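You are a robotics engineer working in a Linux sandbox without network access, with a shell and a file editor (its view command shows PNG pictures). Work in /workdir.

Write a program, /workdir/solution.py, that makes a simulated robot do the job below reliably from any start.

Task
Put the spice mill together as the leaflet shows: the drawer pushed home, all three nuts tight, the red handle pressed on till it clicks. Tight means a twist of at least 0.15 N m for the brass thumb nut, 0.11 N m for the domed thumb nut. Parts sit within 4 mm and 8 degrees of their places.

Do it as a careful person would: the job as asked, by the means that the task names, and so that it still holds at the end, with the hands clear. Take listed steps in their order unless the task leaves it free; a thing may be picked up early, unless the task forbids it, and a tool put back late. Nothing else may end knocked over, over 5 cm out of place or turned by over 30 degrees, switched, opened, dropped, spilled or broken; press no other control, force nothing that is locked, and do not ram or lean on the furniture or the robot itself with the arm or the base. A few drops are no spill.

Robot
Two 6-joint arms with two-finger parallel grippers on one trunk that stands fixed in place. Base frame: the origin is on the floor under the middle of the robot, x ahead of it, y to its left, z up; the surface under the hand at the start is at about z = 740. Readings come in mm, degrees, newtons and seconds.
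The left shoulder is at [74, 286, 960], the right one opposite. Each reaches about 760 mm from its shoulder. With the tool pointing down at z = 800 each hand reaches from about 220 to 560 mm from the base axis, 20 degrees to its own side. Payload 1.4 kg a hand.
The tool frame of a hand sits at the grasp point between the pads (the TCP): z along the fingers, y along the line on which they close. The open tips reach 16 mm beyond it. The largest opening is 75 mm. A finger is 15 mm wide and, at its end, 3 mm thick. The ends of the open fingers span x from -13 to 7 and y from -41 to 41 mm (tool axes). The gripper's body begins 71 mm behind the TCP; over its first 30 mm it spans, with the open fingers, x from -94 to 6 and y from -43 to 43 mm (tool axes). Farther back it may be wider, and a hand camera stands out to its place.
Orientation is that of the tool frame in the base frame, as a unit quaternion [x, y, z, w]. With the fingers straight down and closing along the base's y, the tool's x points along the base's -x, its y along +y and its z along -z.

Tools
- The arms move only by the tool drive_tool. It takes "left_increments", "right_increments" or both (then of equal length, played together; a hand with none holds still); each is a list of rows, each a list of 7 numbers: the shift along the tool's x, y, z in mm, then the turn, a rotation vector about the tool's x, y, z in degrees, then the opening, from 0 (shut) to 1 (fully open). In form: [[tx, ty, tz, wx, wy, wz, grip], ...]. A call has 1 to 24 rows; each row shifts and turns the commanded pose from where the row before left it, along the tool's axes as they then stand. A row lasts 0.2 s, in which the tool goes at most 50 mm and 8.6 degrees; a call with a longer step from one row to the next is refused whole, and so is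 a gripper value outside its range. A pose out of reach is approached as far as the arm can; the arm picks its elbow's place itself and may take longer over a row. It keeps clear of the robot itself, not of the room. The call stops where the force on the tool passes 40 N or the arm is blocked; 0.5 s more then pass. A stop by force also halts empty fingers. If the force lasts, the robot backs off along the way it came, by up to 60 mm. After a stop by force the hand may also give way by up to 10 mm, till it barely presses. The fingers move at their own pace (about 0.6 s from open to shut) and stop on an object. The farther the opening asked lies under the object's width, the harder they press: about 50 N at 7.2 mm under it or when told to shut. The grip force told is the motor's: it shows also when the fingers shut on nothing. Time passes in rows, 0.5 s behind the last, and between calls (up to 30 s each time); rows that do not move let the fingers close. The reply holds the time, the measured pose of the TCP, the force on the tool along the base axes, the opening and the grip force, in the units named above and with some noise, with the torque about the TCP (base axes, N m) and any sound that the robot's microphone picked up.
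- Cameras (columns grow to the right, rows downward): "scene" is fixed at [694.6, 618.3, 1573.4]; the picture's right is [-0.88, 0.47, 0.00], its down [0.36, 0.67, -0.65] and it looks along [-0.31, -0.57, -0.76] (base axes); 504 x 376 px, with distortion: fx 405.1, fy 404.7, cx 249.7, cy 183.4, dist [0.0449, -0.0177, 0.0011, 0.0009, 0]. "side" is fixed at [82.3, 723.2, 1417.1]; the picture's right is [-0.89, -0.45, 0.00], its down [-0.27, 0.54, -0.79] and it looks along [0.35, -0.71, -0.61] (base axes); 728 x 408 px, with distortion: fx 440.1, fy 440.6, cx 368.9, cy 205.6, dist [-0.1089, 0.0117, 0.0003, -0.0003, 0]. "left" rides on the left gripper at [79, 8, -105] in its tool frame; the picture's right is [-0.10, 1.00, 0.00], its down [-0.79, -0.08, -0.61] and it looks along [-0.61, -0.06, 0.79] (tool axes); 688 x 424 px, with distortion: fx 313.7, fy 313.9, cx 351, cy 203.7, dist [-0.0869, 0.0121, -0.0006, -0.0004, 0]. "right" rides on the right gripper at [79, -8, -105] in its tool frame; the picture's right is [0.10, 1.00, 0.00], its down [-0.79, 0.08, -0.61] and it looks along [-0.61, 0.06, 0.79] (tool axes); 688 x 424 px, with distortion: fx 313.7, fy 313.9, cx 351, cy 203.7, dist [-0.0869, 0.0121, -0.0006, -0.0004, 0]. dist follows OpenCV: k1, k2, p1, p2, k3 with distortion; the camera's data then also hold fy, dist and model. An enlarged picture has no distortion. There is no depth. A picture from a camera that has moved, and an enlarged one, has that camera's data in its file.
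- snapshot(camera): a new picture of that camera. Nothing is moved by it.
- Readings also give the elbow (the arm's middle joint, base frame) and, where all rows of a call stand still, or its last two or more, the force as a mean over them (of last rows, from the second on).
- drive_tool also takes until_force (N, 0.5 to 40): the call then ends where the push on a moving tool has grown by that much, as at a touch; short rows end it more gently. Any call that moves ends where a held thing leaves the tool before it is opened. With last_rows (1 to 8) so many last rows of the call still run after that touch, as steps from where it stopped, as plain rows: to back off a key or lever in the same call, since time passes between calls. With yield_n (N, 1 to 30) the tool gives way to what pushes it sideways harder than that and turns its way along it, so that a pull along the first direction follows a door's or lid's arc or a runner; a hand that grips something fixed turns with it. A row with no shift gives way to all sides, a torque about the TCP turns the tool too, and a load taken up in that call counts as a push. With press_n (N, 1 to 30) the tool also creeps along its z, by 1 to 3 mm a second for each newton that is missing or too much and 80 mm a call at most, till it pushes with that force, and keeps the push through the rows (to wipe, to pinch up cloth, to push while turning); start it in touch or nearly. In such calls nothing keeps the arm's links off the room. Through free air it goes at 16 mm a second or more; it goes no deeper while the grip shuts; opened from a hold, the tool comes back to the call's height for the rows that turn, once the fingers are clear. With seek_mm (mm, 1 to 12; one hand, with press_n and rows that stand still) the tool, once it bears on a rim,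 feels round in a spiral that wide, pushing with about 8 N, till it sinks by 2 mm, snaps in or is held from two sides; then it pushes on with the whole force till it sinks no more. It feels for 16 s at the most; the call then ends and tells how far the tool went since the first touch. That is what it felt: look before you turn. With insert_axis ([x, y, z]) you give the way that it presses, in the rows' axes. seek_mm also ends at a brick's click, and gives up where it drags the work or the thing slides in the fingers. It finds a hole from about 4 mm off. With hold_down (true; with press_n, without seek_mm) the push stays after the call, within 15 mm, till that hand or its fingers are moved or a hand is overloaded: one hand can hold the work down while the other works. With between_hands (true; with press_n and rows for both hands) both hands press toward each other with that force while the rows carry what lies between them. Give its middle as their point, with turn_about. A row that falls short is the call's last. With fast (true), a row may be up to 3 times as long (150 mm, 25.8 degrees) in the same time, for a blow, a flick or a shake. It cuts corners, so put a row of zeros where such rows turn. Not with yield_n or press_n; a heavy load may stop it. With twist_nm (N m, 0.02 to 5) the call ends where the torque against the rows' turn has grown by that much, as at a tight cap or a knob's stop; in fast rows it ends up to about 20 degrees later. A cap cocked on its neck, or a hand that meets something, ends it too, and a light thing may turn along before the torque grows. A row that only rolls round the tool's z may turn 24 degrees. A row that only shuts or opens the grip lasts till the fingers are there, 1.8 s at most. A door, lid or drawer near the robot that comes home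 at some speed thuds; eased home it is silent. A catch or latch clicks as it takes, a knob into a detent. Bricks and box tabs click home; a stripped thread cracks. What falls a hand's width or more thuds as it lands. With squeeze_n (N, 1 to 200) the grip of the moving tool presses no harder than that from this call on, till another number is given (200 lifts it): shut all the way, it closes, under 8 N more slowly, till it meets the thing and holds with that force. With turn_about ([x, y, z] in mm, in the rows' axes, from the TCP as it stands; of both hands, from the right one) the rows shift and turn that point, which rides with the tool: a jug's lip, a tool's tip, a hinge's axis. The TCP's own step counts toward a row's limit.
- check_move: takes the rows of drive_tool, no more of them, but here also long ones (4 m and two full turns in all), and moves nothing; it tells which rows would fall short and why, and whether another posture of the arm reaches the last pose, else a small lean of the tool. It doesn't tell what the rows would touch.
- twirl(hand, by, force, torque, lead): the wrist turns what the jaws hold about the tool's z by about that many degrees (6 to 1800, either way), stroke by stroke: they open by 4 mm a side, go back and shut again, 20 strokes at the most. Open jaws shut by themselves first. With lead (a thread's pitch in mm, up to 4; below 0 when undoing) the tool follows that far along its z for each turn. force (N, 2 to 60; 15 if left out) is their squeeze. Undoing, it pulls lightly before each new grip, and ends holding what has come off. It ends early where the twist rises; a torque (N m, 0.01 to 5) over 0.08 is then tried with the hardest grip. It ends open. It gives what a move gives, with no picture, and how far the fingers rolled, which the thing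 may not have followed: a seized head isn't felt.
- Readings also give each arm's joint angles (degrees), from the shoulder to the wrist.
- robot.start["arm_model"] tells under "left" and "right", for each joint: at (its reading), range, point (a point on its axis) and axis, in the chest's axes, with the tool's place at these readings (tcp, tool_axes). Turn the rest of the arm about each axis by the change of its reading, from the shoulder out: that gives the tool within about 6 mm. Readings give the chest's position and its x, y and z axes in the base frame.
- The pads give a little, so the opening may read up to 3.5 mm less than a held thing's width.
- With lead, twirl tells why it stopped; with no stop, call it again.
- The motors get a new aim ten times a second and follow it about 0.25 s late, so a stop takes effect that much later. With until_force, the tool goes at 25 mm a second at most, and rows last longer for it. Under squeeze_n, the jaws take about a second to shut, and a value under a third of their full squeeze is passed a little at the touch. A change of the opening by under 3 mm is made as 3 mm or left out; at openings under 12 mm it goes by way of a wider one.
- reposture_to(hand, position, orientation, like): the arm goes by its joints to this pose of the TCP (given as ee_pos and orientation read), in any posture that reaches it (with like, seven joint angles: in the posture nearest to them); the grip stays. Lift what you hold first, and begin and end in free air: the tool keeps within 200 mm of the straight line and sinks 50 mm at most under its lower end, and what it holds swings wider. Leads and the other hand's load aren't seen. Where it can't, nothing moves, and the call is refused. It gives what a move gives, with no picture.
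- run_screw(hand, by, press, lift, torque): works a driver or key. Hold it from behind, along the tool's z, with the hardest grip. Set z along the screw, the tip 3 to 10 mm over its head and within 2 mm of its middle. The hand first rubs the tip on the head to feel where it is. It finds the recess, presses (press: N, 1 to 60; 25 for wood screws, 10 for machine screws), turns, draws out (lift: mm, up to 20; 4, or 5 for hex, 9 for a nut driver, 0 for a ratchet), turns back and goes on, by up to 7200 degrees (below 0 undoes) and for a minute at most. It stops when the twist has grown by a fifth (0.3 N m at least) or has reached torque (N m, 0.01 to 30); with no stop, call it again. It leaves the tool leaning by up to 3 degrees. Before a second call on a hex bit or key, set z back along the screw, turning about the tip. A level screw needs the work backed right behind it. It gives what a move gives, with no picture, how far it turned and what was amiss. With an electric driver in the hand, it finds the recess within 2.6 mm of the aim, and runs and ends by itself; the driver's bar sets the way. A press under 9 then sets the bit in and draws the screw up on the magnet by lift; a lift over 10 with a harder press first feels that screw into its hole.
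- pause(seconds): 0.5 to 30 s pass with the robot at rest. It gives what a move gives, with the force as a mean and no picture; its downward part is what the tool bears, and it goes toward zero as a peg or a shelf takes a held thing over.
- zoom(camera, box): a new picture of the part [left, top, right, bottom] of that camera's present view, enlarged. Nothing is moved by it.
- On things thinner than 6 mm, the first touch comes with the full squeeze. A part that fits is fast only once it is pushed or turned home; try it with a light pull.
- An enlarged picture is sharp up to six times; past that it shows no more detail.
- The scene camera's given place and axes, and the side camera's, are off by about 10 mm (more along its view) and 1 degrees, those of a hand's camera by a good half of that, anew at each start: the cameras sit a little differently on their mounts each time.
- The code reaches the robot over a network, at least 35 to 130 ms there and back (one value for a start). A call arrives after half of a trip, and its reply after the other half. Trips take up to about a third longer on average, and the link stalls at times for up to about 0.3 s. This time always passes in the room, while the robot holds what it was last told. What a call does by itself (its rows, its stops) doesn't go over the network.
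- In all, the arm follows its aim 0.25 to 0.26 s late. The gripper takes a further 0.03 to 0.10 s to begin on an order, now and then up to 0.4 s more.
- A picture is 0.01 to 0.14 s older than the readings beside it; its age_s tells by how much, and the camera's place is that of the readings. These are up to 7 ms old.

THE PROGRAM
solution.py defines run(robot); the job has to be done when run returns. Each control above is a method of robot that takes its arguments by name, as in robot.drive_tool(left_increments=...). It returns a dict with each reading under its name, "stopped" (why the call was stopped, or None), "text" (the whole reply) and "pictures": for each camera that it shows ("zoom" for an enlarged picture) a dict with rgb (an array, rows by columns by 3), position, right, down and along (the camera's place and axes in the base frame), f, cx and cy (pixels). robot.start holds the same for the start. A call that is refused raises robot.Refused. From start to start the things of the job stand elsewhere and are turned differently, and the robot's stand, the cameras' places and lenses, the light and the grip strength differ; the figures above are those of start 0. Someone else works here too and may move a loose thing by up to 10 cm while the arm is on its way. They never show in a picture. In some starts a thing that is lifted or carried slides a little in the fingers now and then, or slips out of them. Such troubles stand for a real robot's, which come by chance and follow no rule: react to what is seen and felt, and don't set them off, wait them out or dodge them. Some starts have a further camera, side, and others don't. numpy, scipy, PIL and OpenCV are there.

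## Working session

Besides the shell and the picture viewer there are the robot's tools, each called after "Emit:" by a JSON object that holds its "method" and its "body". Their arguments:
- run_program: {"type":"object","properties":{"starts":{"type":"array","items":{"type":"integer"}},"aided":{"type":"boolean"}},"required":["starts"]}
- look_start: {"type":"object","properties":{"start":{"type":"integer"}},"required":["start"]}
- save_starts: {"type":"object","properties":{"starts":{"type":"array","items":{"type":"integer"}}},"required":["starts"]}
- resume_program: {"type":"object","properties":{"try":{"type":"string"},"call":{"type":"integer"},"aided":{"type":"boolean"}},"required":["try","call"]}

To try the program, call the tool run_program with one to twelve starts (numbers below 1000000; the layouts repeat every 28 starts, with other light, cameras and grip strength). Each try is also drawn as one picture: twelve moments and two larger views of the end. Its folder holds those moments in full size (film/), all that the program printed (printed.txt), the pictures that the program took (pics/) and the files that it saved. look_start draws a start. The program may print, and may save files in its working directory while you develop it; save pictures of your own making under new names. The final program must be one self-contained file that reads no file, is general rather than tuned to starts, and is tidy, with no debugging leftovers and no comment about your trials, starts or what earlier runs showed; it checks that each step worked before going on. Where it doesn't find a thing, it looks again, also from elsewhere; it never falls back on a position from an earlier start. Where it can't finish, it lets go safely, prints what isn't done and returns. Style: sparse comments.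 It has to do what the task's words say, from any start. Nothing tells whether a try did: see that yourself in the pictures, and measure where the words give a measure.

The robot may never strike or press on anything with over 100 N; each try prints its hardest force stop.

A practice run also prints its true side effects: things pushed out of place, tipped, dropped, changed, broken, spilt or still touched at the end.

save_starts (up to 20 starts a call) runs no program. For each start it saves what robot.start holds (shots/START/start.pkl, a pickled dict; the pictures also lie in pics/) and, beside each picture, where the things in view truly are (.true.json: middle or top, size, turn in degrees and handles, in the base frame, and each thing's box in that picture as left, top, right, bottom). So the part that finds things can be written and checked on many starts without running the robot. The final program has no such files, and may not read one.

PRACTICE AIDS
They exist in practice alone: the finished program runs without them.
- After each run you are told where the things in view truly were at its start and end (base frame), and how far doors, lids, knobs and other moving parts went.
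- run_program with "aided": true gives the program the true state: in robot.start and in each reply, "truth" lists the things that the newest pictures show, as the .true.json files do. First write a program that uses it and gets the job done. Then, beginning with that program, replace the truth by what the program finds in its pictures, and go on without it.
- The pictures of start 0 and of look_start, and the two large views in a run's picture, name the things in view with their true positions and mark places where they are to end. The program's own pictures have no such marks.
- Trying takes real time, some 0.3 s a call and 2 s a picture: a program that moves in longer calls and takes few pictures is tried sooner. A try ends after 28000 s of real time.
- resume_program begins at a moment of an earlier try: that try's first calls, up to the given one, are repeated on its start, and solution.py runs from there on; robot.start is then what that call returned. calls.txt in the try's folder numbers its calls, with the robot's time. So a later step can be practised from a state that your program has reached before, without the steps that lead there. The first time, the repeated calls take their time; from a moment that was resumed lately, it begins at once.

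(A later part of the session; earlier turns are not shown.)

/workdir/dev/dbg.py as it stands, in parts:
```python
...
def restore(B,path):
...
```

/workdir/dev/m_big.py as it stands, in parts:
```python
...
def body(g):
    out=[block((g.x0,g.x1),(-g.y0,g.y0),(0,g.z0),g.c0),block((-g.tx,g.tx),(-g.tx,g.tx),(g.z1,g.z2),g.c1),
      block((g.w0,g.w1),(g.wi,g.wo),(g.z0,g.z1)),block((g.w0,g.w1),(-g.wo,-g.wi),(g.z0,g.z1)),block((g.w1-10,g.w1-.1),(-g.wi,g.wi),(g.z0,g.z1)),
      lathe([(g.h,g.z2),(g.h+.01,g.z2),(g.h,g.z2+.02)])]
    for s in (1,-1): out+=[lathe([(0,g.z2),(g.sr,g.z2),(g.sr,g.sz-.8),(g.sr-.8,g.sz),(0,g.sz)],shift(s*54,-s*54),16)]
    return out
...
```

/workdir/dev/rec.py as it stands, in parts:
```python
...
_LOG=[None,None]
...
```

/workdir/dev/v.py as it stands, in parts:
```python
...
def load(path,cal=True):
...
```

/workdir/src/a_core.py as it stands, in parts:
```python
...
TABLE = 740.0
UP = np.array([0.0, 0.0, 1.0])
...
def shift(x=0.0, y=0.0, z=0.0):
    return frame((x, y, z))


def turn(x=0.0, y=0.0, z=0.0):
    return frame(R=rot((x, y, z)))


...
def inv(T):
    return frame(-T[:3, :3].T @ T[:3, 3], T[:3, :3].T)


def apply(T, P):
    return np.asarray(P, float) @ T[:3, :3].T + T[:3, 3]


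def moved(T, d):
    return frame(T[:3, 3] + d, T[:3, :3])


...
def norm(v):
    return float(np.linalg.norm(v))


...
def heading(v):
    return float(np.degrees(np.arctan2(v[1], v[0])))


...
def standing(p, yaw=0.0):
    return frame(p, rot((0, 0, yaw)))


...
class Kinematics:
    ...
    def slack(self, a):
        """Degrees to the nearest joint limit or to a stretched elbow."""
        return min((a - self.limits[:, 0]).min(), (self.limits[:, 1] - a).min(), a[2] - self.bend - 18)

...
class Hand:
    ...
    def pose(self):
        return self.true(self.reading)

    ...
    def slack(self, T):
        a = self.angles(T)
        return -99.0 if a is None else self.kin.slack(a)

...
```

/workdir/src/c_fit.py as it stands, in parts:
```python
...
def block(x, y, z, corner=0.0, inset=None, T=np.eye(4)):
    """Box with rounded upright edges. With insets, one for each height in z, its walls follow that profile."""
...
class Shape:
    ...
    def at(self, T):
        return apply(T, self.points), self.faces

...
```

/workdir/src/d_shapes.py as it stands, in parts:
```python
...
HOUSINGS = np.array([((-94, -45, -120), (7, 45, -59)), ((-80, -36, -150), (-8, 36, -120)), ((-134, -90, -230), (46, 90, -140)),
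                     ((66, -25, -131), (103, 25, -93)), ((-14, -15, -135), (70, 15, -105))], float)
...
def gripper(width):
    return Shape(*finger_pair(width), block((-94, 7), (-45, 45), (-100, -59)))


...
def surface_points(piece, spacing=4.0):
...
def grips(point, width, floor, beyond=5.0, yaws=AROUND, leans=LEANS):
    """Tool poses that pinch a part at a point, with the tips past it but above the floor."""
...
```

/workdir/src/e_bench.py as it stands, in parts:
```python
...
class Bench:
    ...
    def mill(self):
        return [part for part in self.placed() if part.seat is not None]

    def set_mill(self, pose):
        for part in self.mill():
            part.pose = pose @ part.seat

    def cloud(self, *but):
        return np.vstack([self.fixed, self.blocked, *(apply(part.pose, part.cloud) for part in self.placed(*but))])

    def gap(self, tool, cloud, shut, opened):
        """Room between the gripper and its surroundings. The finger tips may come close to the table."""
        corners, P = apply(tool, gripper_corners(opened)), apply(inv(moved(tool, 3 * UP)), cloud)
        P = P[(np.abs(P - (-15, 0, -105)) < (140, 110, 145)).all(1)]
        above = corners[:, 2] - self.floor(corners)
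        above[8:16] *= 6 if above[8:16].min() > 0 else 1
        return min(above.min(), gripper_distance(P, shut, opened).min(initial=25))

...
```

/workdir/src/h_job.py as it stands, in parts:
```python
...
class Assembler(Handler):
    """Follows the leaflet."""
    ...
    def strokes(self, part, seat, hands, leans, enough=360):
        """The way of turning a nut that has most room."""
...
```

```bash
cd /workdir; cat src/b_calib.py src/c_fit.py; cat dev/rec.py dev/e5.py dev/v.py; cat show.sh; grep -n "def screw" -A62 runs/018_start1/solution.py | head -90
```

```text
# ---------------------------------------------------------------- self-calibration

def table_features(view):
    """Features of the picture as it would look from straight above: table places, rays and descriptors."""
    scale, reach = 0.9, 400
    ticks = np.arange(-reach, reach, scale)
    corner = view.pose[:2, 3] + 120 * unit(view.pose[:2, 2]) - reach
    x, y = np.meshgrid(ticks + reach + corner[0], ticks + reach + corner[1])
    uv = view.project(np.dstack([x, y, np.full_like(x, TABLE)]))
    clear = view.sample(view.clear(8), uv) * view.inside(uv)
    clear = cv2.erode(clear, np.ones((11, 11))) * (np.hypot(x - view.pose[0, 3], y - view.pose[1, 3]) < 460)
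    grey = view.sample(np.log(cv2.cvtColor(view.rgb, cv2.COLOR_RGB2GRAY).astype(np.float32) + 10), uv)
    grey = cv2.GaussianBlur(grey, (0, 0), 1) - cv2.GaussianBlur(grey, (0, 0), 9)
    grey = (128 + 100 * np.tanh(grey / 0.06)).astype(np.uint8)
    sift = cv2.SIFT_create(2500, contrastThreshold=0.02)
    points = [cv2.KeyPoint(*at, size, 0, 0, octave) for at, (size, octave) in
              {k.pt: (k.size, k.octave) for k in sift.detect(grey, clear)}.items()]
    points, descriptors = sift.compute(grey, points)
    xy = np.array([k.pt for k in points]) * scale + corner
    return xy, view.rays(view.project(np.c_[xy, np.full(len(xy), TABLE)])), descriptors


def match_views(views):
    """Pairs of rays that meet on the table: (first view, second view, first ray, second ray)."""
    features = [table_features(v) for v in views]
    random, found = np.random.default_rng(0), []
    for i, j in itertools.combinations(range(len(views)), 2):
        (xa, ra, da), (xb, rb, db) = features[i], features[j]
        near = np.hypot(*(xa.T[:, :, None] - xb.T[:, None]).astype(np.float32)) < (50 if views[i].hand is views[j].hand else 80)
        unlike = np.where(near, (da * da).sum(1)[:, None] + (db * db).sum(1) - 2 * da @ db.T, np.inf)
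        best = np.argpartition(unlike, 1, axis=1)[:, :2]
        first, second = np.take_along_axis(unlike, best, 1).T
        a = np.flatnonzero((first < 0.56 * second) & np.isfinite(second))
        if len(a) < 15:
            continue
        agree = cv2.findHomography(xa[a], xb[best[a, 0]], cv2.RANSAC, 2.5)[1]
        if agree is not None and agree.sum() >= 15:
            a = random.permutation(a[agree.ravel() > 0])[:50]
            found.append((np.full(len(a), i), np.full(len(a), j), ra[a], rb[best[a, 0]]))
    if len(found) < len(views):
        raise Trouble('the table shows too little to calibrate the arms on')
    return [np.concatenate(column) for column in zip(*found)]


def transfer_error(A, B, a, b, height):
    """How far each ray of A, followed to the table, misses its ray in B (pixels), and the other way round."""
    def miss(A, B, a, b):
        ray = np.einsum('nij,nj->ni', A[:, :3, :3], a)
        spot = A[:, :3, 3] + ray * (height - A[:, 2, 3:]) / ray[:, 2:]
        seen = np.einsum('nji,nj->ni', B[:, :3, :3], spot - B[:, :3, 3])
        return (seen[:, :2] / seen[:, 2:] - b[:, :2]) * 314
    return np.c_[miss(A, B, a, b), miss(B, A, b, a)]


def calibrate(hands, views):
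    """Finds the joints' offsets and sag that make all views of the table agree."""
    first, second, a, b = match_views(views)
    count, own = len(views), 21
    spread = np.r_[np.tile([2, 1, 1, 1.5, 2.5, 3, 1, 0.5, 1, 0.15, 0.15, 0.01, 0.1, 0.06, 0.08, 3, 3, 3, 0.4, 0.8, 0.01], len(hands)),
                   np.tile([0.15, 0.25, 0.25, 0.25, 0.05, 0.05, 0.05], count)]
    extra = own * len(hands)

    def camera(x, k):
        hand = views[k].hand
        mine, each = x[own * hands.index(hand):][:own], x[extra + 7 * k:][:7]
        hand.offsets, hand.tip = mine[:6], twist(mine[6:12])
        hand.sag = np.r_[0, mine[12:15] + (0.45, 0.25, 0.73), 0.9, 0]
        hand.root = frame(hand.kin.base) @ twist(mine[15:]) @ frame(-hand.kin.base)
        return hand.true(views[k].reading, each[0]) @ hand.camera @ twist(each[1:])

    x = np.zeros(len(spread))
    nudges = [twist(1e-3 * e) for e in np.eye(6)]
    for scale in (40, 20, 10, 6, 4, 3, 2, 1.5, 1.5, 1.5):
        poses = np.array([camera(x, k) for k in range(count)])
        chain = np.zeros((count, 6, len(x)))
        for k in range(count):
            start = own * hands.index(views[k].hand)
            for n in (*range(start, start + own), *range(extra + 7 * k, extra + 7 * k + 7)):
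                change = inv(poses[k]) @ camera(x + 1e-2 * (np.arange(len(x)) == n), k)
                chain[k, :, n] = np.r_[change[:3, 3], rotvec(change)] * 1e2
        A, B = poses[first], poses[second]
        error = transfer_error(A, B, a, b, TABLE)
        slopes = np.stack([transfer_error(A @ d, B, a, b, TABLE) for d in nudges] +
                          [transfer_error(A, B @ d, a, b, TABLE) for d in nudges], axis=2)
        slopes = (slopes - error[..., None]) * 1e3
        weight = 0.1 / (1 + (error ** 2).sum(1) / scale ** 2) ** 2
        index = np.c_[first[:, None] * 6 + np.arange(6), second[:, None] * 6 + np.arange(6)]
        H, g = np.zeros((6 * count, 6 * count)), np.zeros(6 * count)
        np.add.at(H, (index[:, :, None], index[:, None]), np.einsum('nki,nkj,n->nij', slopes, slopes, weight))
        np.add.at(g, index, np.einsum('nki,nk,n->ni', slopes, error, weight))
        chain = chain.reshape(6 * count, -1)
        x = x - np.linalg.solve(chain.T @ H @ chain + np.diag(spread ** -2.0), chain.T @ g + x / spread ** 2)
    for k, view in enumerate(views):
        view.hand.locate(view, camera(x, k))
    good = np.linalg.norm(error, axis=1) < 2.5
    note('calib', round(good.mean(), 2), good.sum(), x[:extra].reshape(2, -1), x[extra:].reshape(-1, 7).std(0))
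    if good.mean() < 0.4:
        raise Trouble('the views of the table do not agree')


def find_mount(hand, view):
    """Finds where the camera sits from a picture of the open fingers. Tells whether they showed."""
    view.pose, view.blocks = hand.nominal, []
    fingers, seen = fit(Shape(*finger_pair(view.width), crease=180), [view], np.eye(4), (5, 4, 6, 0.4, 0.4, 0.4))
    hand.camera = inv(fingers) @ hand.nominal
    return seen > 0.6


# ---------------------------------------------------------------- fitting shapes to pictures

def loft(rings, T=np.eye(4)):
    """Mesh through anticlockwise rings of points that run up the outside and down the inside."""
    count, sides = np.shape(rings)[:2]
    here = np.arange(count * sides)
    beside = here - here % sides + (here + 1) % sides
    faces = np.r_[np.c_[here, beside, beside + sides], np.c_[here, beside + sides, here + sides]]
    return apply(T, np.reshape(rings, (-1, 3))), faces % len(here)


def solid(rings, T=np.eye(4)):
    ends = [np.broadcast_to(np.mean(ring, axis=0), np.shape(ring)) for ring in (rings[0], rings[-1])]
    return loft([ends[0], *rings, ends[1]], T)


def lathe(profile, T=np.eye(4), sides=28):
    """Round mesh with the given (radius, height) profile."""
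    circle = np.array([direction(360 * k / sides) for k in range(sides)]) * (1 + 3.3 / sides ** 2)
    return loft([circle * r + UP * z for r, z in profile], T)


def block(x, y, z, corner=0.0, inset=None, T=np.eye(4)):
    """Box with rounded upright edges. With insets, one for each height in z, its walls follow that profile."""
    def ring(height, inset):
        radius = max(corner - inset, 0.01)
        return [(x[i] + (1 - 2 * i) * (inset + radius), y[j] + (1 - 2 * j) * (inset + radius), height) + radius * direction(90 * k + a)
                for k, (i, j) in enumerate(((1, 1), (0, 1), (0, 0), (1, 0))) for a in ((0, 30, 60, 90) if corner else (45,))]
    return solid([ring(*level) for level in zip(z, inset or (0, 0))], T)


class Shape:
    """A triangle mesh that knows which of its edges show from where."""

    def __init__(self, *pieces, crease=38):
        starts = np.cumsum([0] + [len(points) for points, _ in pieces])
        self.points = np.vstack([points for points, _ in pieces])
        faces = np.vstack([faces + start for (_, faces), start in zip(pieces, starts)])
        a, b, c = self.points[faces.T]
        normals = np.cross(b - a, c - a)
        real = np.linalg.norm(normals, axis=1) > 1e-6
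        self.faces, self.normals = faces[real], unit(normals[real])
        ends = np.sort(self.faces[:, [0, 1, 1, 2, 2, 0]].reshape(-1, 2), axis=1)
        order = np.lexsort(ends.T)
        pair = np.flatnonzero((ends[order[1:]] == ends[order[:-1]]).all(1))
        self.edges, self.sides = ends[order[pair]], np.c_[order[pair], order[pair + 1]] // 3
        self.sharp = np.prod(self.normals[self.sides], axis=1).sum(1) < np.cos(np.radians(crease))

    def at(self, T):
        return apply(T, self.points), self.faces

    def outline(self, eye, spacing):
        """Evenly spaced spots on the edges that face the eye: their edges' ends and how far along they lie."""
        facing = (((eye - self.points[self.faces[:, 0]]) * self.normals).sum(1) > 0)[self.sides]
        ends = self.edges[(facing[:, 0] != facing[:, 1]) | self.sharp & facing[:, 0]]
        a, b = unit(self.points[ends.T] - eye)
        length = np.r_[0, np.cumsum(np.linalg.norm(a - b, axis=1) + 1e-9)]
        spots = np.interp(np.arange(spacing / 2, length[-1], spacing), length, np.arange(len(length)))
        return ends[spots.astype(int)], (spots % 1)[:, None]


def hidden(eye, P, pieces):
    """Which of the points lie behind one of the meshes."""
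    corners = np.vstack([points[faces] for points, faces in pieces]) - eye
    volume = np.linalg.det(corners)
    inverse = np.linalg.inv(corners[volume < -1e-3]).astype(np.float32)
    a, b, c = (P - eye).astype(np.float32) @ inverse.transpose(2, 1, 0)
    return ((np.minimum(np.minimum(a, b), c) >= 0) & (a + b + c > 1.004)).any(1)


class Edges:
    """The spots on a shape's edges that a view should show."""

    def __init__(self, view, shape, T, others=(), spacing=6.0, most=400):
        eye = view.pose[:3, 3]
        self.view = view
        ends, share = shape.outline(apply(inv(T), eye), spacing / view.f[0])
        a, b = shape.points[ends.T]
        P = a + share * (b - a)
        keep = np.flatnonzero(view.inside(view.project(apply(T, P)), 4))
        keep = keep[::len(keep) // (2 * most) + 1]
        keep = keep[~hidden(eye, apply(T, P[keep]), [shape.at(T), *view.blocks, *others])]
        self.ends, self.share, self.P, self.along = ends[keep], share[keep], P[keep], unit(b - a)[keep]
        self.place(T)

    def place(self, T):
        self.uv = self.view.project(apply(T, self.P))
        self.tangent = unit(self.view.project(apply(T, self.P + 0.1 * self.along)) - self.uv)
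        self.normal = self.tangent[:, ::-1] * (1, -1)

    def slopes(self, T):
        """Pixels by which each spot moves for each of the six small motions of the shape."""
        return np.stack([self.view.project(apply(T @ nudge, self.P)) - self.uv for nudge in NUDGES], axis=2) * 1e3

    def search(self, level, reach):
        """Colour steps across each spot: where they lie (pixels) and how clear they are (0 to 1)."""
        size, t = 2 ** level, np.arange(-reach - 2, reach + 3)
        across = self.uv[:, None] / size + self.normal[:, None] * t[:, None]
        strip = sum(self.view.sample(self.view.level(level), across + s * self.tangent[:, None]) for s in (-2.5, -1.2, 0, 1.2, 2.5)) / 5
        step = np.linalg.norm(strip[:, 2:] - strip[:, :-2], axis=2)
        before, step, after = step[:, :-2], step[:, 1:-1], step[:, 2:]
        contrast = step / (strip[:, 2:-2].mean(2) + 40)
        clear = (step > before) * (step >= after) * contrast ** 2 / (contrast ** 2 + 0.09 ** 2)
        return size * (t[2:-2] + np.clip((after - before) / (2 * (2 * step - before - after) + 1e-6), -0.5, 0.5)), clear


NUDGES = [twist(1e-3 * e) for e in np.eye(6)]


def slide(edges, T, spread, level, count):
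    """Different poses that line a shape up with the picture, sought by trial over its whole likely range."""
    gradient, some = edges.view.gradient(level), slice(None, None, len(edges.P) // 120 + 1)
    uv, normal = edges.uv[some, None] / 2 ** level, edges.normal[some, None].astype(np.float32)
    slopes = edges.slopes(T)[some] * spread / 2 ** level
    metric = np.einsum('nij,nik->jk', slopes, slopes) / len(uv)
    jitter = np.linalg.cholesky(np.linalg.inv(metric + 4 * np.eye(6))).T
    random = np.random.default_rng(0)
    steps = random.normal(size=(4000, 6)) * random.uniform(0.3, 1.5, (4000, 1))
    for size in (2.0, 1.2, 0.7, 0.0):
        score = edge_strength(edges.view.sample(gradient, uv + (slopes @ steps.T).transpose(0, 2, 1)), normal).mean(0)
        ranked, best = steps[np.argsort(0.004 * (steps ** 2).sum(1) - score)], []
        while len(ranked) and len(best) < (40 if size else count):
            best.append(ranked[0])
            ranked = ranked[((ranked - ranked[0]) @ metric * (ranked - ranked[0])).sum(1) > (1 if size else 4)]
        steps = np.r_[best, np.repeat(best, 25, axis=0) + size * random.normal(size=(25 * len(best), 6)) @ jitter]
    return [T @ twist(step * spread) for step in best]


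def edge_strength(gradient, normal):
    """How clearly (0 to 1) a picture's gradient shows an edge with this normal."""
    x, y = normal[..., 0], normal[..., 1]
    power = np.maximum(gradient[..., 0] * (x * x - y * y) + gradient[..., 1] * 2 * x * y - 0.5 * gradient[..., 2], 0)
    return power / (power + 0.002 + 0.2 * gradient[..., 2])


def snap(shape, views, guess, T, spread, others, levels):
    """Draws a shape onto the nearest edges. Returns its pose and the share of its edges that show there."""
    for level in levels:
        found = [e for e in (Edges(view, shape, T, others) for view in views) if len(e.P)]
        if not found:
            return T, 0.0
        across = np.vstack([np.einsum('nij,ni->nj', e.slopes(T), e.normal) for e in found])
        places, clear = (np.vstack(column) for column in zip(*(e.search(level, 6) for e in found)))
        off = inv(guess) @ T
        off, x = np.r_[off[:3, 3], rotvec(off)], np.zeros(6)
        for blur in np.array([2.5, 2.5, 2, 1.5, 1.2, 1, 0.8, 0.8]) * 2 ** level:
            near = clear * np.exp(-0.5 * ((places - (across @ x)[:, None]) / blur) ** 2)
            weight = near / (near.sum(1, keepdims=True) + 0.15) * 0.1 / blur ** 2
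            x = np.linalg.solve(across.T * weight.sum(1) @ across + np.diag(spread ** -2), across.T @ (weight * places).sum(1) - off / spread ** 2)
        T = T @ twist(x)
    return T, float((clear * np.exp(-0.5 * ((places - (across @ x)[:, None]) / 1.3) ** 2)).max(1).mean())


def fit(shape, views, guess, spread, others=(), tries=3):
    """Pose of a shape from its edges in the views, and the share of them that show.
    Spread tells how far it may lie from the guess, in its own axes."""
    spread, edges = np.array(spread, float), Edges(views[-1], shape, guess, others)
    if len(edges.P) < 12:
        return guess, 0.0
    top = int(np.clip(np.log2(np.ptp(edges.uv, axis=0).max() / 45), 0, 2))
    starts = [guess] + (slide(edges, guess, spread, top, tries) if tries else [])
    T = max((snap(shape, views, guess, T, spread, others, (top, max(top - 1, 0))) for T in starts), key=lambda found: found[1])[0]
    return snap(shape, views, guess, T, spread, others, (0, 0))


def refit(pieces, views, pivot, spread, others=(), tries=3):
    """The motion that brings meshes onto their edges in the views. Spread is given in the pivot's axes."""
    shape = Shape(*[(apply(inv(pivot), points), faces) for points, faces in pieces])
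    T, seen = fit(shape, views, pivot, spread, others, tries)
    return T @ inv(pivot), seen
# development only: records the robot's replies for offline replay
import pickle as _pk, time as _time, builtins as _bi
class Recorder:
    def __init__(s, robot):
        s._r=robot; s.Refused=robot.Refused; s.start=robot.start; s.calls=0; s.truth=robot.start.get('truth'); s.now=0
        s._f=open('calls.pkl','wb'); s._put('start',{},robot.start)
    def _put(s,name,k,r):
        r=dict(r)
        r['pictures']={c:{a:b for a,b in p.items() if a!='rgb'} for c,p in r.get('pictures',{}).items()}
        _pk.dump((name,k,r),s._f); s._f.flush()
    def __getattr__(s,name):
        def f(**k):
            try: r=getattr(s._r,name)(**k)
            except s.Refused as e:
                s._put(name,k,{'refused':str(e)}); raise
            s.calls+=1; s._put(name,k,r); s.truth=r.get('truth',s.truth); s.now=r.get('time',s.now)
            odd=[l for l in r.get('text','').split('\n') if l and not l.startswith(('time:','left_','right_','chest','left joints','right joints'))]
            if odd and name not in('zoom','snapshot'): note('>>',name,' | '.join(odd)[:400])
            return r
        return f
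_LOG=[None,None]
def note(*a):
    if _LOG[0] is None: _LOG[0]=open('out.txt','w')
    r=_LOG[1]
    _bi.print('[%d %.0fs]'%(r.calls,r.now) if r is not None else '',*[np.round(x,2) if isinstance(x,(np.ndarray,float,np.floating)) else x for x in a],file=_LOG[0],flush=True)
np.set_printoptions(suppress=True,linewidth=170,precision=2)
def truth(robot,name):
    return [t for t in robot.start['truth'] if name in t['name']]
SURVEY=((250,-560,930,-25,0),(410,-540,925,-75,0),(430,-420,925,45,0),(250,-340,925,10,-8),(380,-300,945,0,15),
        (430,-230,925,-65,0),(330,-260,905,105,0),(420,-110,925,75,0),(250,-130,930,25,0),(330,-30,935,-20,0))
def run(robot):
    robot=_LOG[1]=Recorder(robot)
    H={n:Hand(robot,n) for n in ('left','right')}
    park=lambda h:h.swing([h.angles(pointing((250,-h.kin.sign*430,1000),-h.kin.sign*20))])
    for n in ('right','left'):
        h=H[n];s=h.kin.sign;park(H['left' if n=='right' else 'right'])
        for k,(x,y,z,yaw,lean) in enumerate(SURVEY):
            y=y if s>0 else -y-(100 if y<-500 else 50 if y<-400 else 0)
            a=h.angles(pointing((x,y,z),s*yaw,lean))
            st=h.swing([a]);h.look();note('survey',n,k,st,h.kin.slack(a))
            if k==3:
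                for w in (75,30,0,75):
                    h.fingers(w)
                    if w==75 and h.width<74: h.fingers(w)
                    h.look(apply(h.pose,[[0,-48,-25],[0,48,-25],[0,-40,16],[0,40,16]]));note('fingers',n,h.width)
                    if w==0: h.fingers(75);break
    T={t['name']:t for t in robot.truth}
    last='left'
    for name,rad in (('iron hopper',90),('washer',14),('ring burr',32),('burr spindle',65),('brass thumb nut',18),('wooden mill body',95),('red crank handle',20),('brass setting wheel',22),('iron crank',56),('mill drawer',80),('domed thumb nut',18),('white spacer',14)):
        ts=truth(robot,name)
        if not ts: continue
        c=np.array(ts[0]['centre'])
        n='left' if c[1]>0 else 'right'
        h=H[n]
        if n!=last: park(H[last]);last=n
        az=heading(c-h.kin.base);done=0
        for dy,lean in ((0,0),(70,10),(-60,25),(20,35),(-20,20),(0,30),(35,20)):
            R=pointing(c,az+dy,lean)
            cam=R@h.camera
            ray=cam[:3,:3]@unit([0,-.3,1])
            for dist in (max(170,rad*3),200,230,260,290,320):
                P=moved(R,c-ray*max(dist,rad*2.8)-cam[:3,3])
                if min(P[2,3],(P@h.camera)[2,3]-10)>(900 if c[0]>430 or rad>60 else 830) and h.slack(P)>3: break
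            else: continue
            def high(T):
                a=h.angles(T)
                while h.pose_at(a)[2,3]<935: a=a+[0,-2,0,1,0,0]
                return a
            st=h.swing([high(h.pose),high(P),h.angles(P)])
            h.look(c[None],rad+14);note('close',name,n,st)
            done+=1
            if done==3: break
from off import *
exec(source())
np.set_printoptions(suppress=True,linewidth=190,precision=2)
def note(*a): print(*a)
RUNS=['/workdir/runs/008_start%d'%k for k in (0,1,3,4,6,7,8,10)]
def load(path,cal=True):
    F=Fake(path);H={n:Hand(F,n) for n in ('left','right')};out=[]
    if cal:
        c=pickle.load(open(path+'/cal.pkl','rb'))
        for n,h in H.items():
            h.offsets,h.sag,h.tip,h.root,h.camera=c[0][n]
    tag={int(t[0][1:]):t[2:] for t in (l.split() for l in open(path+'/out.txt'))}
    for k,(name,a,r) in enumerate(F.C):
        if name=='drive_tool':
            for h in H.values(): h.reply=r
        if name in('snapshot','zoom'):
            h=H[a['camera']];v=View(list(with_rgb(r)['pictures'].values())[0]);v.hand=h;v.width=h.width;v.reading=v.given@inv(h.nominal);h.locate(v)
            v.tag=' '.join(tag[k]);v.truth=r['truth'];v.run=path.split('start')[-1];out.append(v)
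    if cal:
        for v,p in zip([v for v in out if v.tag.startswith('survey')],c[1]): v.hand.locate(v,p)
    return H,out
def draw(view,items,scale=1,text=None,spacing=5,crop=False):
    im=cv2.resize(view.rgb,None,fx=scale,fy=scale,interpolation=cv2.INTER_CUBIC);all=[]
    for n,(shape,T) in enumerate(items):
        e=Edges(view,shape,T,[s.at(t) for m,(s,t) in enumerate(items) if m!=n],spacing=spacing,most=3000)
        for u in (e.uv+.5)*scale-.5: cv2.circle(im,tuple(np.round(u*16).astype(int)),10,[(0,255,0),(255,0,255),(0,255,255)][n%3],-1,cv2.LINE_AA,4);all.append(u)
    if crop and all:
        a=np.maximum(np.min(all,0)-20,0).astype(int);b=(np.max(all,0)+20).astype(int);im=im[a[1]:b[1],a[0]:b[0]].copy()
    if text: cv2.putText(im,text,(3,14),0,.5,(255,255,0),1,cv2.LINE_AA)
    return im
def sheet(ims,cols,out='/tmp/a.png',size=None):
    if size: ims=[cv2.resize(i,None,fx=min(size[0]/i.shape[1],size[1]/i.shape[0]),fy=min(size[0]/i.shape[1],size[1]/i.shape[0]),interpolation=cv2.INTER_AREA) for i in ims]
    h=max(i.shape[0] for i in ims);w=max(i.shape[1] for i in ims);M=np.zeros((h*((len(ims)-1)//cols+1),w*cols,3),'uint8')
    for k,i in enumerate(ims): M[k//cols*h:,k%cols*w:][:i.shape[0],:i.shape[1]]=i
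    Image.fromarray(M).save(out)
def onplane(view,uv,axis,value,F=np.eye(4)):
    C=inv(F)@view.pose;r=view.rays(uv)@C[:3,:3].T
    return C[:3,3]+r*((value-C[axis,3])/r[:,axis])[:,None]
#!/bin/sh
# show.sh run [pattern to leave out]
grep -v -E "${2:-NOTHING}" /workdir/runs/$1/out.txt | sed 's/trim.*//; s/stopped in row/STOP/; s/(\(right\|left\) hand).*measured one//' | cut -c1-190
1378:    def screw(self, part, seat):
1379-        """Turns a nut down its thread, stroke by stroke, until it is tight."""
1380-        grip = next(grip for grip in part.grips if grip.lean == 0)
1381-        hand, high, low = self.turning_range(part, grip)
1382-        note('yaws', hand.name, high, low)
1383-        tool = lambda yaw: standing(self.body.pose[:3, :] @ seat[:, 3], yaw) @ grip.pose
1384-        arc = lambda a, b, step: [hand.reach(tool(yaw)) for yaw in np.linspace(a, b, int(abs(a - b) / step) + 2)[1:]]
1385-        yaw_now = lambda: low + wrap(heading(-hand.pose[:3, 0]) - low - 150) + 150
1386-        opened = (grip.width + 11) / 75
1387-        self.use(hand)
1388-        hand.grip = opened
1389-        self.travel(hand, moved(tool(high), 30 * UP))
1390-        self.verify(hand, part)
1391-        hand.line(tool(high), 8)
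1392-        turned = 0
1393-        for stroke in range(60):
1394-            if stroke % 4 == 3:
1395-                self.verify(hand, part)
1396-                note([(t['centre'], t['yaw']) for t in self.hands[0].robot.truth if 'nut' in t['name'] and t['centre'][2] > 800 or t['name'] in ('iron crank', 'wooden mill body', 'burr spindle')])
1397-            hand.fingers(0)
1398-            stopped = hand.drive(arc(high, low + 12, 8.2), twist_nm=0.2)
1399-            turned += high - yaw_now()
1400-            note('stroke', stroke, turned, stopped, (inv(self.body.pose) @ hand.pose)[:3, 3] - seat[:3, 3], hand.reply[hand.name + '_ft_torque'], hand.force, hand.width)
1401-            if stopped:
1402-                start, lags = yaw_now(), []
1403-                for more in (4, 8, 12):
1404-                    hand.drive([hand.reach(tool(start - more))] * 3)
1405-                    lags.append(yaw_now() - start + more)
1406-                note('lags', np.array(lags), hand.reply[hand.name + '_ft_torque'])
1407-                if max(lags) > 1.7:
1408-                    break
1409-            back = arc(yaw_now(), high, 19)
1410-            hand.drive([hand.kin.inverse(hand.reading)] * 3 + back + back[-1:] * 2, grips=[opened] * (len(back) + 5), fast=True)
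1411-        part.seat = seat
1412-        self.set_mill(self.body.pose)
1413-        self.let_go(hand, opened * 75, 30)
1414-        self.verify(hand, part)
1415-# development only: records the robot's replies for offline replay
1416-import pickle as _pk, time as _time, builtins as _bi
1417-class Recorder:
1418-    def __init__(s, robot):
1419-        s._r=robot; s.Refused=robot.Refused; s.start=robot.start; s.calls=0; s.truth=robot.start.get('truth'); s.now=0
1420-        s._f=open('calls.pkl','wb'); s._put('start',{},robot.start)
1421-    def _put(s,name,k,r):
1422-        r=dict(r)
1423-        r['pictures']={c:{a:b for a,b in p.items() if a!='rgb'} for c,p in r.get('pictures',{}).items()}
1424-        _pk.dump((name,k,r),s._f); s._f.flush()
1425-    def __getattr__(s,name):
1426-        def f(**k):
1427-            try: r=getattr(s._r,name)(**k)
1428-            except s.Refused as e:
1429-                s._put(name,k,{'refused':str(e)}); raise
1430-            s.calls+=1; s._put(name,k,r); s.truth=r.get('truth',s.truth); s.now=r.get('time',s.now)
1431-            odd=[l for l in r.get('text','').split('\n') if l and not l.startswith(('time:','left_','right_','chest','left joints','right joints'))]
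1432-            if odd and name not in('zoom','snapshot'): note('>>',name,' | '.join(odd)[:400])
1433-            return r
1434-        return f
1435-_LOG=[None,None]
1436-def note(*a):
1437-    if _LOG[0] is None: _LOG[0]=open('out.txt','w')
1438-    r=_LOG[1]
1439-    _bi.print('[%d %.0fs]'%(r.calls,r.now) if r is not None else '',*[np.round(x,2) if isinstance(x,(np.ndarray,float,np.floating)) else x for x in a],file=_LOG[0],flush=True)
1440-np.set_printoptions(suppress=True,linewidth=170,precision=2)
```

View /workdir/start0/pics/000_scene.png

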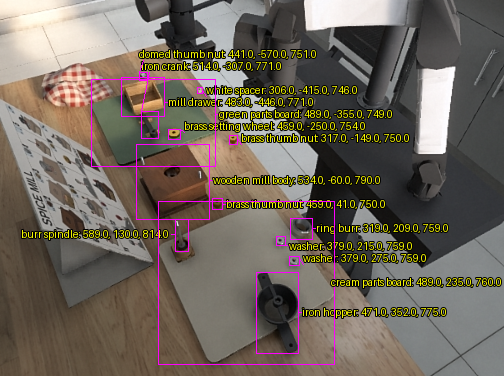

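```bash
cd /workdir/dev; export OMP_NUM_THREADS=1; cat off.py | head -40; cat > y5.py <<'E'
from v import *
exec(open('rec.py').read()+open('aid.py').read()+open('dbg.py').read())
def note(*a): print(*[np.round(x,2) if isinstance(x,(np.ndarray,float)) else x for x in a])
class R: start=None;calls=0
_LOG[1]=R
class S: start=pickle.load(open('/workdir/shots/1/start.pkl','rb'))
B=Assembler(S);restore(B,'/workdir/runs/022_start1/state_dome.pkl')
left,right=B.hands
for h in B.hands: h.part=None
nut=B.parts['domed nut'];nut.seat=shift(z=163.3);B.set_mill(B.body.pose)
print(B.body.pose[:3,3],heading(B.body.pose[:3,0]),[h.kin.limits for h in B.hands][1].T)
crank=B.parts['crank']
for p in B.parts.values():
    if p.seat is None: p.pose=None
for x,y,yaw in ((380,-100,0),(410,-70,-16),(410,-70,28),(330,-145,-16),(330,-145,28),(410,-145,10),(300,-70,10)):
    B.set_mill(standing((x,y,TABLE),yaw))
    print('mill',x,y,yaw,norm(left.kin.base[:2]-(x,y)))
    for lean in (34,42,50,60):
        g=grips((86,0,4),13.4,-9,6,(180,),(lean,))[0]
        tool=crank.pose@g.pose
        sl=[right.slack(B.body.pose@turn(z=a)@inv(B.body.pose)@moved(tool,h*UP)) for a in (0,-30) for h in (0,25)]
        B.blocked=np.zeros((0,3));gap=B.gap(tool,B.cloud(crank),13,30)
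        B.blocked=np.vstack([apply(tool, surface_points(block(*box.T), 8)) for box in HOUSINGS] + [surface_points(gripper(13).at(tool))])
        print('  lean',lean,np.array(sl).round(),round(gap),end=' ')
        try: B.strokes(nut,(0,0,164.8),[left],(18,26,34,42,50,60),80)
        except Trouble as e: print(e)
E
python3 y5.py
```

```text
import pickle,glob,sys,os,time
from PIL import Image
def source(*names):
    return '\n'.join(open(f).read() for f in sorted(glob.glob('/workdir/src/*.py')) if not names or os.path.basename(f)[0] in names)
def load_calls(path):
    f=open(path+'/calls.pkl','rb');C=[]
    while True:
        try: C.append(pickle.load(f))
        except EOFError: break
    files=sorted((x for x in glob.glob(path+'/pics/*.png')),key=lambda x:int(os.path.basename(x).split('_')[0]))
    first=[x for x in files if os.path.basename(x).startswith('000_')];files=[x for x in files if x not in first]
    n=sum(len(r['pictures']) for _,_,r in C[1:]);files=files[len(files)-n:] if len(files)>n else files
    it=iter(files)
    for k,(name,args,r) in enumerate(C):
        for c,p in r['pictures'].items():
            p['file']=(path+f'/pics/000_{c}.png') if k==0 else next(it,None)
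    return C
def with_rgb(r):
    import numpy as np
    r=dict(r);r['pictures']={c:dict(p,rgb=np.array(Image.open(p['file']).convert('RGB')) if os.path.exists(p['file']) else np.zeros((424,688,3),'uint8')) for c,p in r['pictures'].items()};return r
class Fake:
    class Refused(Exception): pass
        s.C=load_calls(path);s.start=with_rgb(s.C[0][2]);s.calls=0;s.now=0
    def __getattr__(s,name):
        def f(**k):
            s.calls+=1
            if s.calls>=len(s.C): raise SystemExit('end of record')
            n,a,r=s.C[s.calls]
            if n!=name: raise SystemExit(f'replay diverged at {s.calls}: {name} vs {n}')
            if 'refused' in r: raise s.Refused(r['refused'])
            s.now=r.get('time',s.now)
            return with_rgb(r)
        return f
[ 416.43 -169.09  740.46] -1.7433538207220585 [[-148.  -88.    2.  -88.  -88. -118.]
 [ 173.  118.  175.   88.   88.  118.]]
mill 380 -100 0 512.3124144504015
  lean 34 [36. 35. 44. 48.] 25 there is no room to turn the domed nut
  lean 42 [31. 31. 37. 41.] 25 there is no room to turn the domed nut
  lean 50 [26. 26. 31. 35.] 25 there is no room to turn the domed nut
  lean 60 [18. 18. 23. 27.] 25 there is no room to turn the domed nut
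mill 410 -70 -16 509.38198829562083
  lean 34 [55. 50. 45. 49.] 25 there is no room to turn the domed nut
  lean 42 [51. 51. 37. 41.] 25 there is no room to turn the domed nut
  lean 50 [43. 43. 28. 32.] 25 there is no room to turn the domed nut
  lean 60 [33. 33. 18. 22.] 25 there is no room to turn the domed nut
mill 410 -70 28 509.38198829562083
  lean 34 [ 7.  5. 43. 37.] 25 there is no room to turn the domed nut
  lean 42 [ 1. -0. 40. 40.] 25 there is no room to turn the domed nut
  lean 50 [-6. -8. 37. 37.] 25 there is no room to turn the domed nut
  lean 60 [-16. -20.  27.  27.] 25 there is no room to turn the domed nut
mill 330 -145 -16 520.5564426649621
  lean 34 [43. 41. 28. 33.] 25 there is no room to turn the domed nut
  lean 42 [40. 42. 21. 27.] 25 there is no room to turn the domed nut
  lean 50 [37. 37. 15. 20.] 25 there is no room to turn the domed nut
  lean 60 [27. 27.  6. 12.] 25 there is no room to turn the domed nut
mill 330 -145 28 520.5564426649621
  lean 34 [-4. -4. 29. 29.] 25 there is no room to turn the domed nut
  lean 42 [-10. -10.  22.  22.] 25 there is no room to turn the domed nut
  lean 50 [-18. -18.  15.  15.] 25 there is no room to turn the domed nut
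  lean 60 [-29. -29.   3.   3.] 25 there is no room to turn the domed nut
mill 410 -145 10 566.2111002091004
  lean 34 [14. 14. 51. 45.] 25 there is no room to turn the domed nut
  lean 42 [ 8.  8. 48. 48.] 25 there is no room to turn the domed nut
  lean 50 [ 2.  2. 40. 40.] 25 there is no room to turn the domed nut
  lean 60 [-9. -9. 29. 29.] 25 there is no room to turn the domed nut
mill 300 -70 10 441.07596851336166
  lean 34 [34. 34. 35. 40.] 25 there is no room to turn the domed nut
  lean 42 [28. 28. 29. 34.] 25 there is no room to turn the domed nut
  lean 50 [22. 22. 24. 28.] 25 strokes left 18 20 36
  lean 60 [11. 11. 16. 21.] 25 strokes left 18 -64 80
```

```bash
cd /workdir/dev; export OMP_NUM_THREADS=1; sed -i '/^for x,y,yaw in/,$d' y5.py; cat > y6.py <<'E'
exec(open('y5.py').read())
B.set_mill(standing((416,-169,TABLE),0))
g=grips((86,0,4),13.4,-9,6,(180,),(42,))[0];tool=crank.pose@g.pose
bl=np.vstack([apply(tool, surface_points(block(*box.T), 8)) for box in HOUSINGS] + [surface_points(gripper(13).at(tool))])
for g in nut.grips[:15]:
  if g.lean<30: continue
  print('lean',g.lean,g.pose[:3,3])
  for yaw in range(-110,31,20):
    t=standing(apply(B.body.pose,(0,0,164.8)),yaw)@g.pose
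    gs={p.name[:4]:round(B.gap(t,apply(p.pose,p.cloud),20,33),1) for p in B.mill() if p is not nut}
    print('   ',yaw,round(left.slack(t)),round(left.slack(moved(t,25*UP))),{k:float(v) for k,v in gs.items() if v<15},round(B.gap(t,bl,20,33)))
E
python3 y6.py | tail -n +7
```

```text
    -50 11 0 {'spin': 7.2, 'cran': 5.6} 13
    -30 2 -99 {'spin': 7.2, 'cran': 5.9} 9
    -10 -99 -99 {'spin': 7.2, 'cran': 5.8} 2
    10 -99 -99 {'spin': 7.2, 'cran': 6.6} -20
    30 -99 -99 {'spin': 7.2, 'cran': 5.6} -44
lean 42 [-8.59  0.   18.54]
    -110 -99 -99 {'spin': 7.1, 'cran': 5.7} 25
    -90 15 7 {'spin': 7.1, 'cran': 5.5} 25
    -70 30 25 {'spin': 7.2, 'cran': 5.8} 25
    -50 34 28 {'spin': 6.8, 'cran': 5.8} 23
    -30 28 22 {'spin': 7.2, 'cran': 5.6} 16
    -10 8 -4 {'spin': 7.2, 'cran': 5.7} 4
    10 -99 -99 {'spin': 6.7, 'cran': 5.9} -20
    30 -99 -99 {'spin': 6.9, 'cran': 5.6} -43
lean 50 [-10.17   0.    17.53]
    -110 -11 -99 {'spin': 6.8, 'cran': 5.8} 25
    -90 33 28 {'spin': 7.1, 'cran': 6.0} 25
    -70 46 42 {'spin': 6.6, 'cran': 5.4} 25
    -50 49 45 {'spin': 6.5, 'cran': 5.7} 25
    -30 44 39 {'spin': 6.5, 'cran': 5.4} 23
    -10 27 21 {'spin': 7.2, 'cran': 5.5} 7
    10 -99 -99 {'spin': 6.6, 'cran': 6.0} -20
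    30 -99 -99 {'spin': 6.4, 'cran': 5.9} -44
lean 60 [-11.9    0.    15.87]
    -110 17 10 {'spin': 6.9, 'cran': 5.8} 25
    -90 46 45 {'spin': 6.4, 'cran': 5.8} 25
    -70 61 58 {'spin': 7.0, 'cran': 6.4} 25
    -50 64 61 {'spin': 7.2, 'cran': 5.6} 25
    -30 58 55 {'spin': 7.1, 'cran': 6.1} 25
    -10 42 39 {'spin': 6.7, 'cran': 5.9} 10
    10 -4 -99 {'spin': 7.0, 'cran': 5.6} -20
    30 -99 -99 {'spin': 7.2, 'cran': 6.3} -43
lean 75 [-13.55   0.    12.63]
    -110 18 18 {'spin': 7.1, 'cran': 6.6} 25
    -90 38 38 {'spin': 7.1, 'cran': 6.7} 25
    -70 52 57 {'spin': 7.2, 'cran': 6.4} 25
    -50 49 54 {'spin': 7.2, 'cran': 6.3} 25
    -30 55 59 {'spin': 7.2, 'cran': 6.5} 25
    -10 37 37 {'spin': 7.2, 'cran': 6.3} 24
    10 19 19 {'spin': 7.2, 'cran': 6.4} 7
    30 -99 -99 {'spin': 7.2, 'cran': 6.6} -20
lean 90 [-12.56   0.     9.  ]
    -110 11 11 {'spin': 7.1, 'cran': 8.0} 25
    -90 27 31 {'spin': 7.1, 'cran': 8.0} 25
    -70 21 26 {'spin': 7.2, 'cran': 8.0} 25
    -50 20 24 {'body': 9.4, 'spin': 7.2, 'cran': 8.0} 25
    -30 23 27 {'body': 12.2, 'spin': 7.2, 'cran': 8.0} 25
    -10 30 33 {'spin': 7.2, 'cran': 8.0} 25
    10 11 11 {'spin': 7.2, 'cran': 8.0} 15
    30 -99 -99 {'body': 12.1, 'spin': 7.2, 'cran': 8.0} -4
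```

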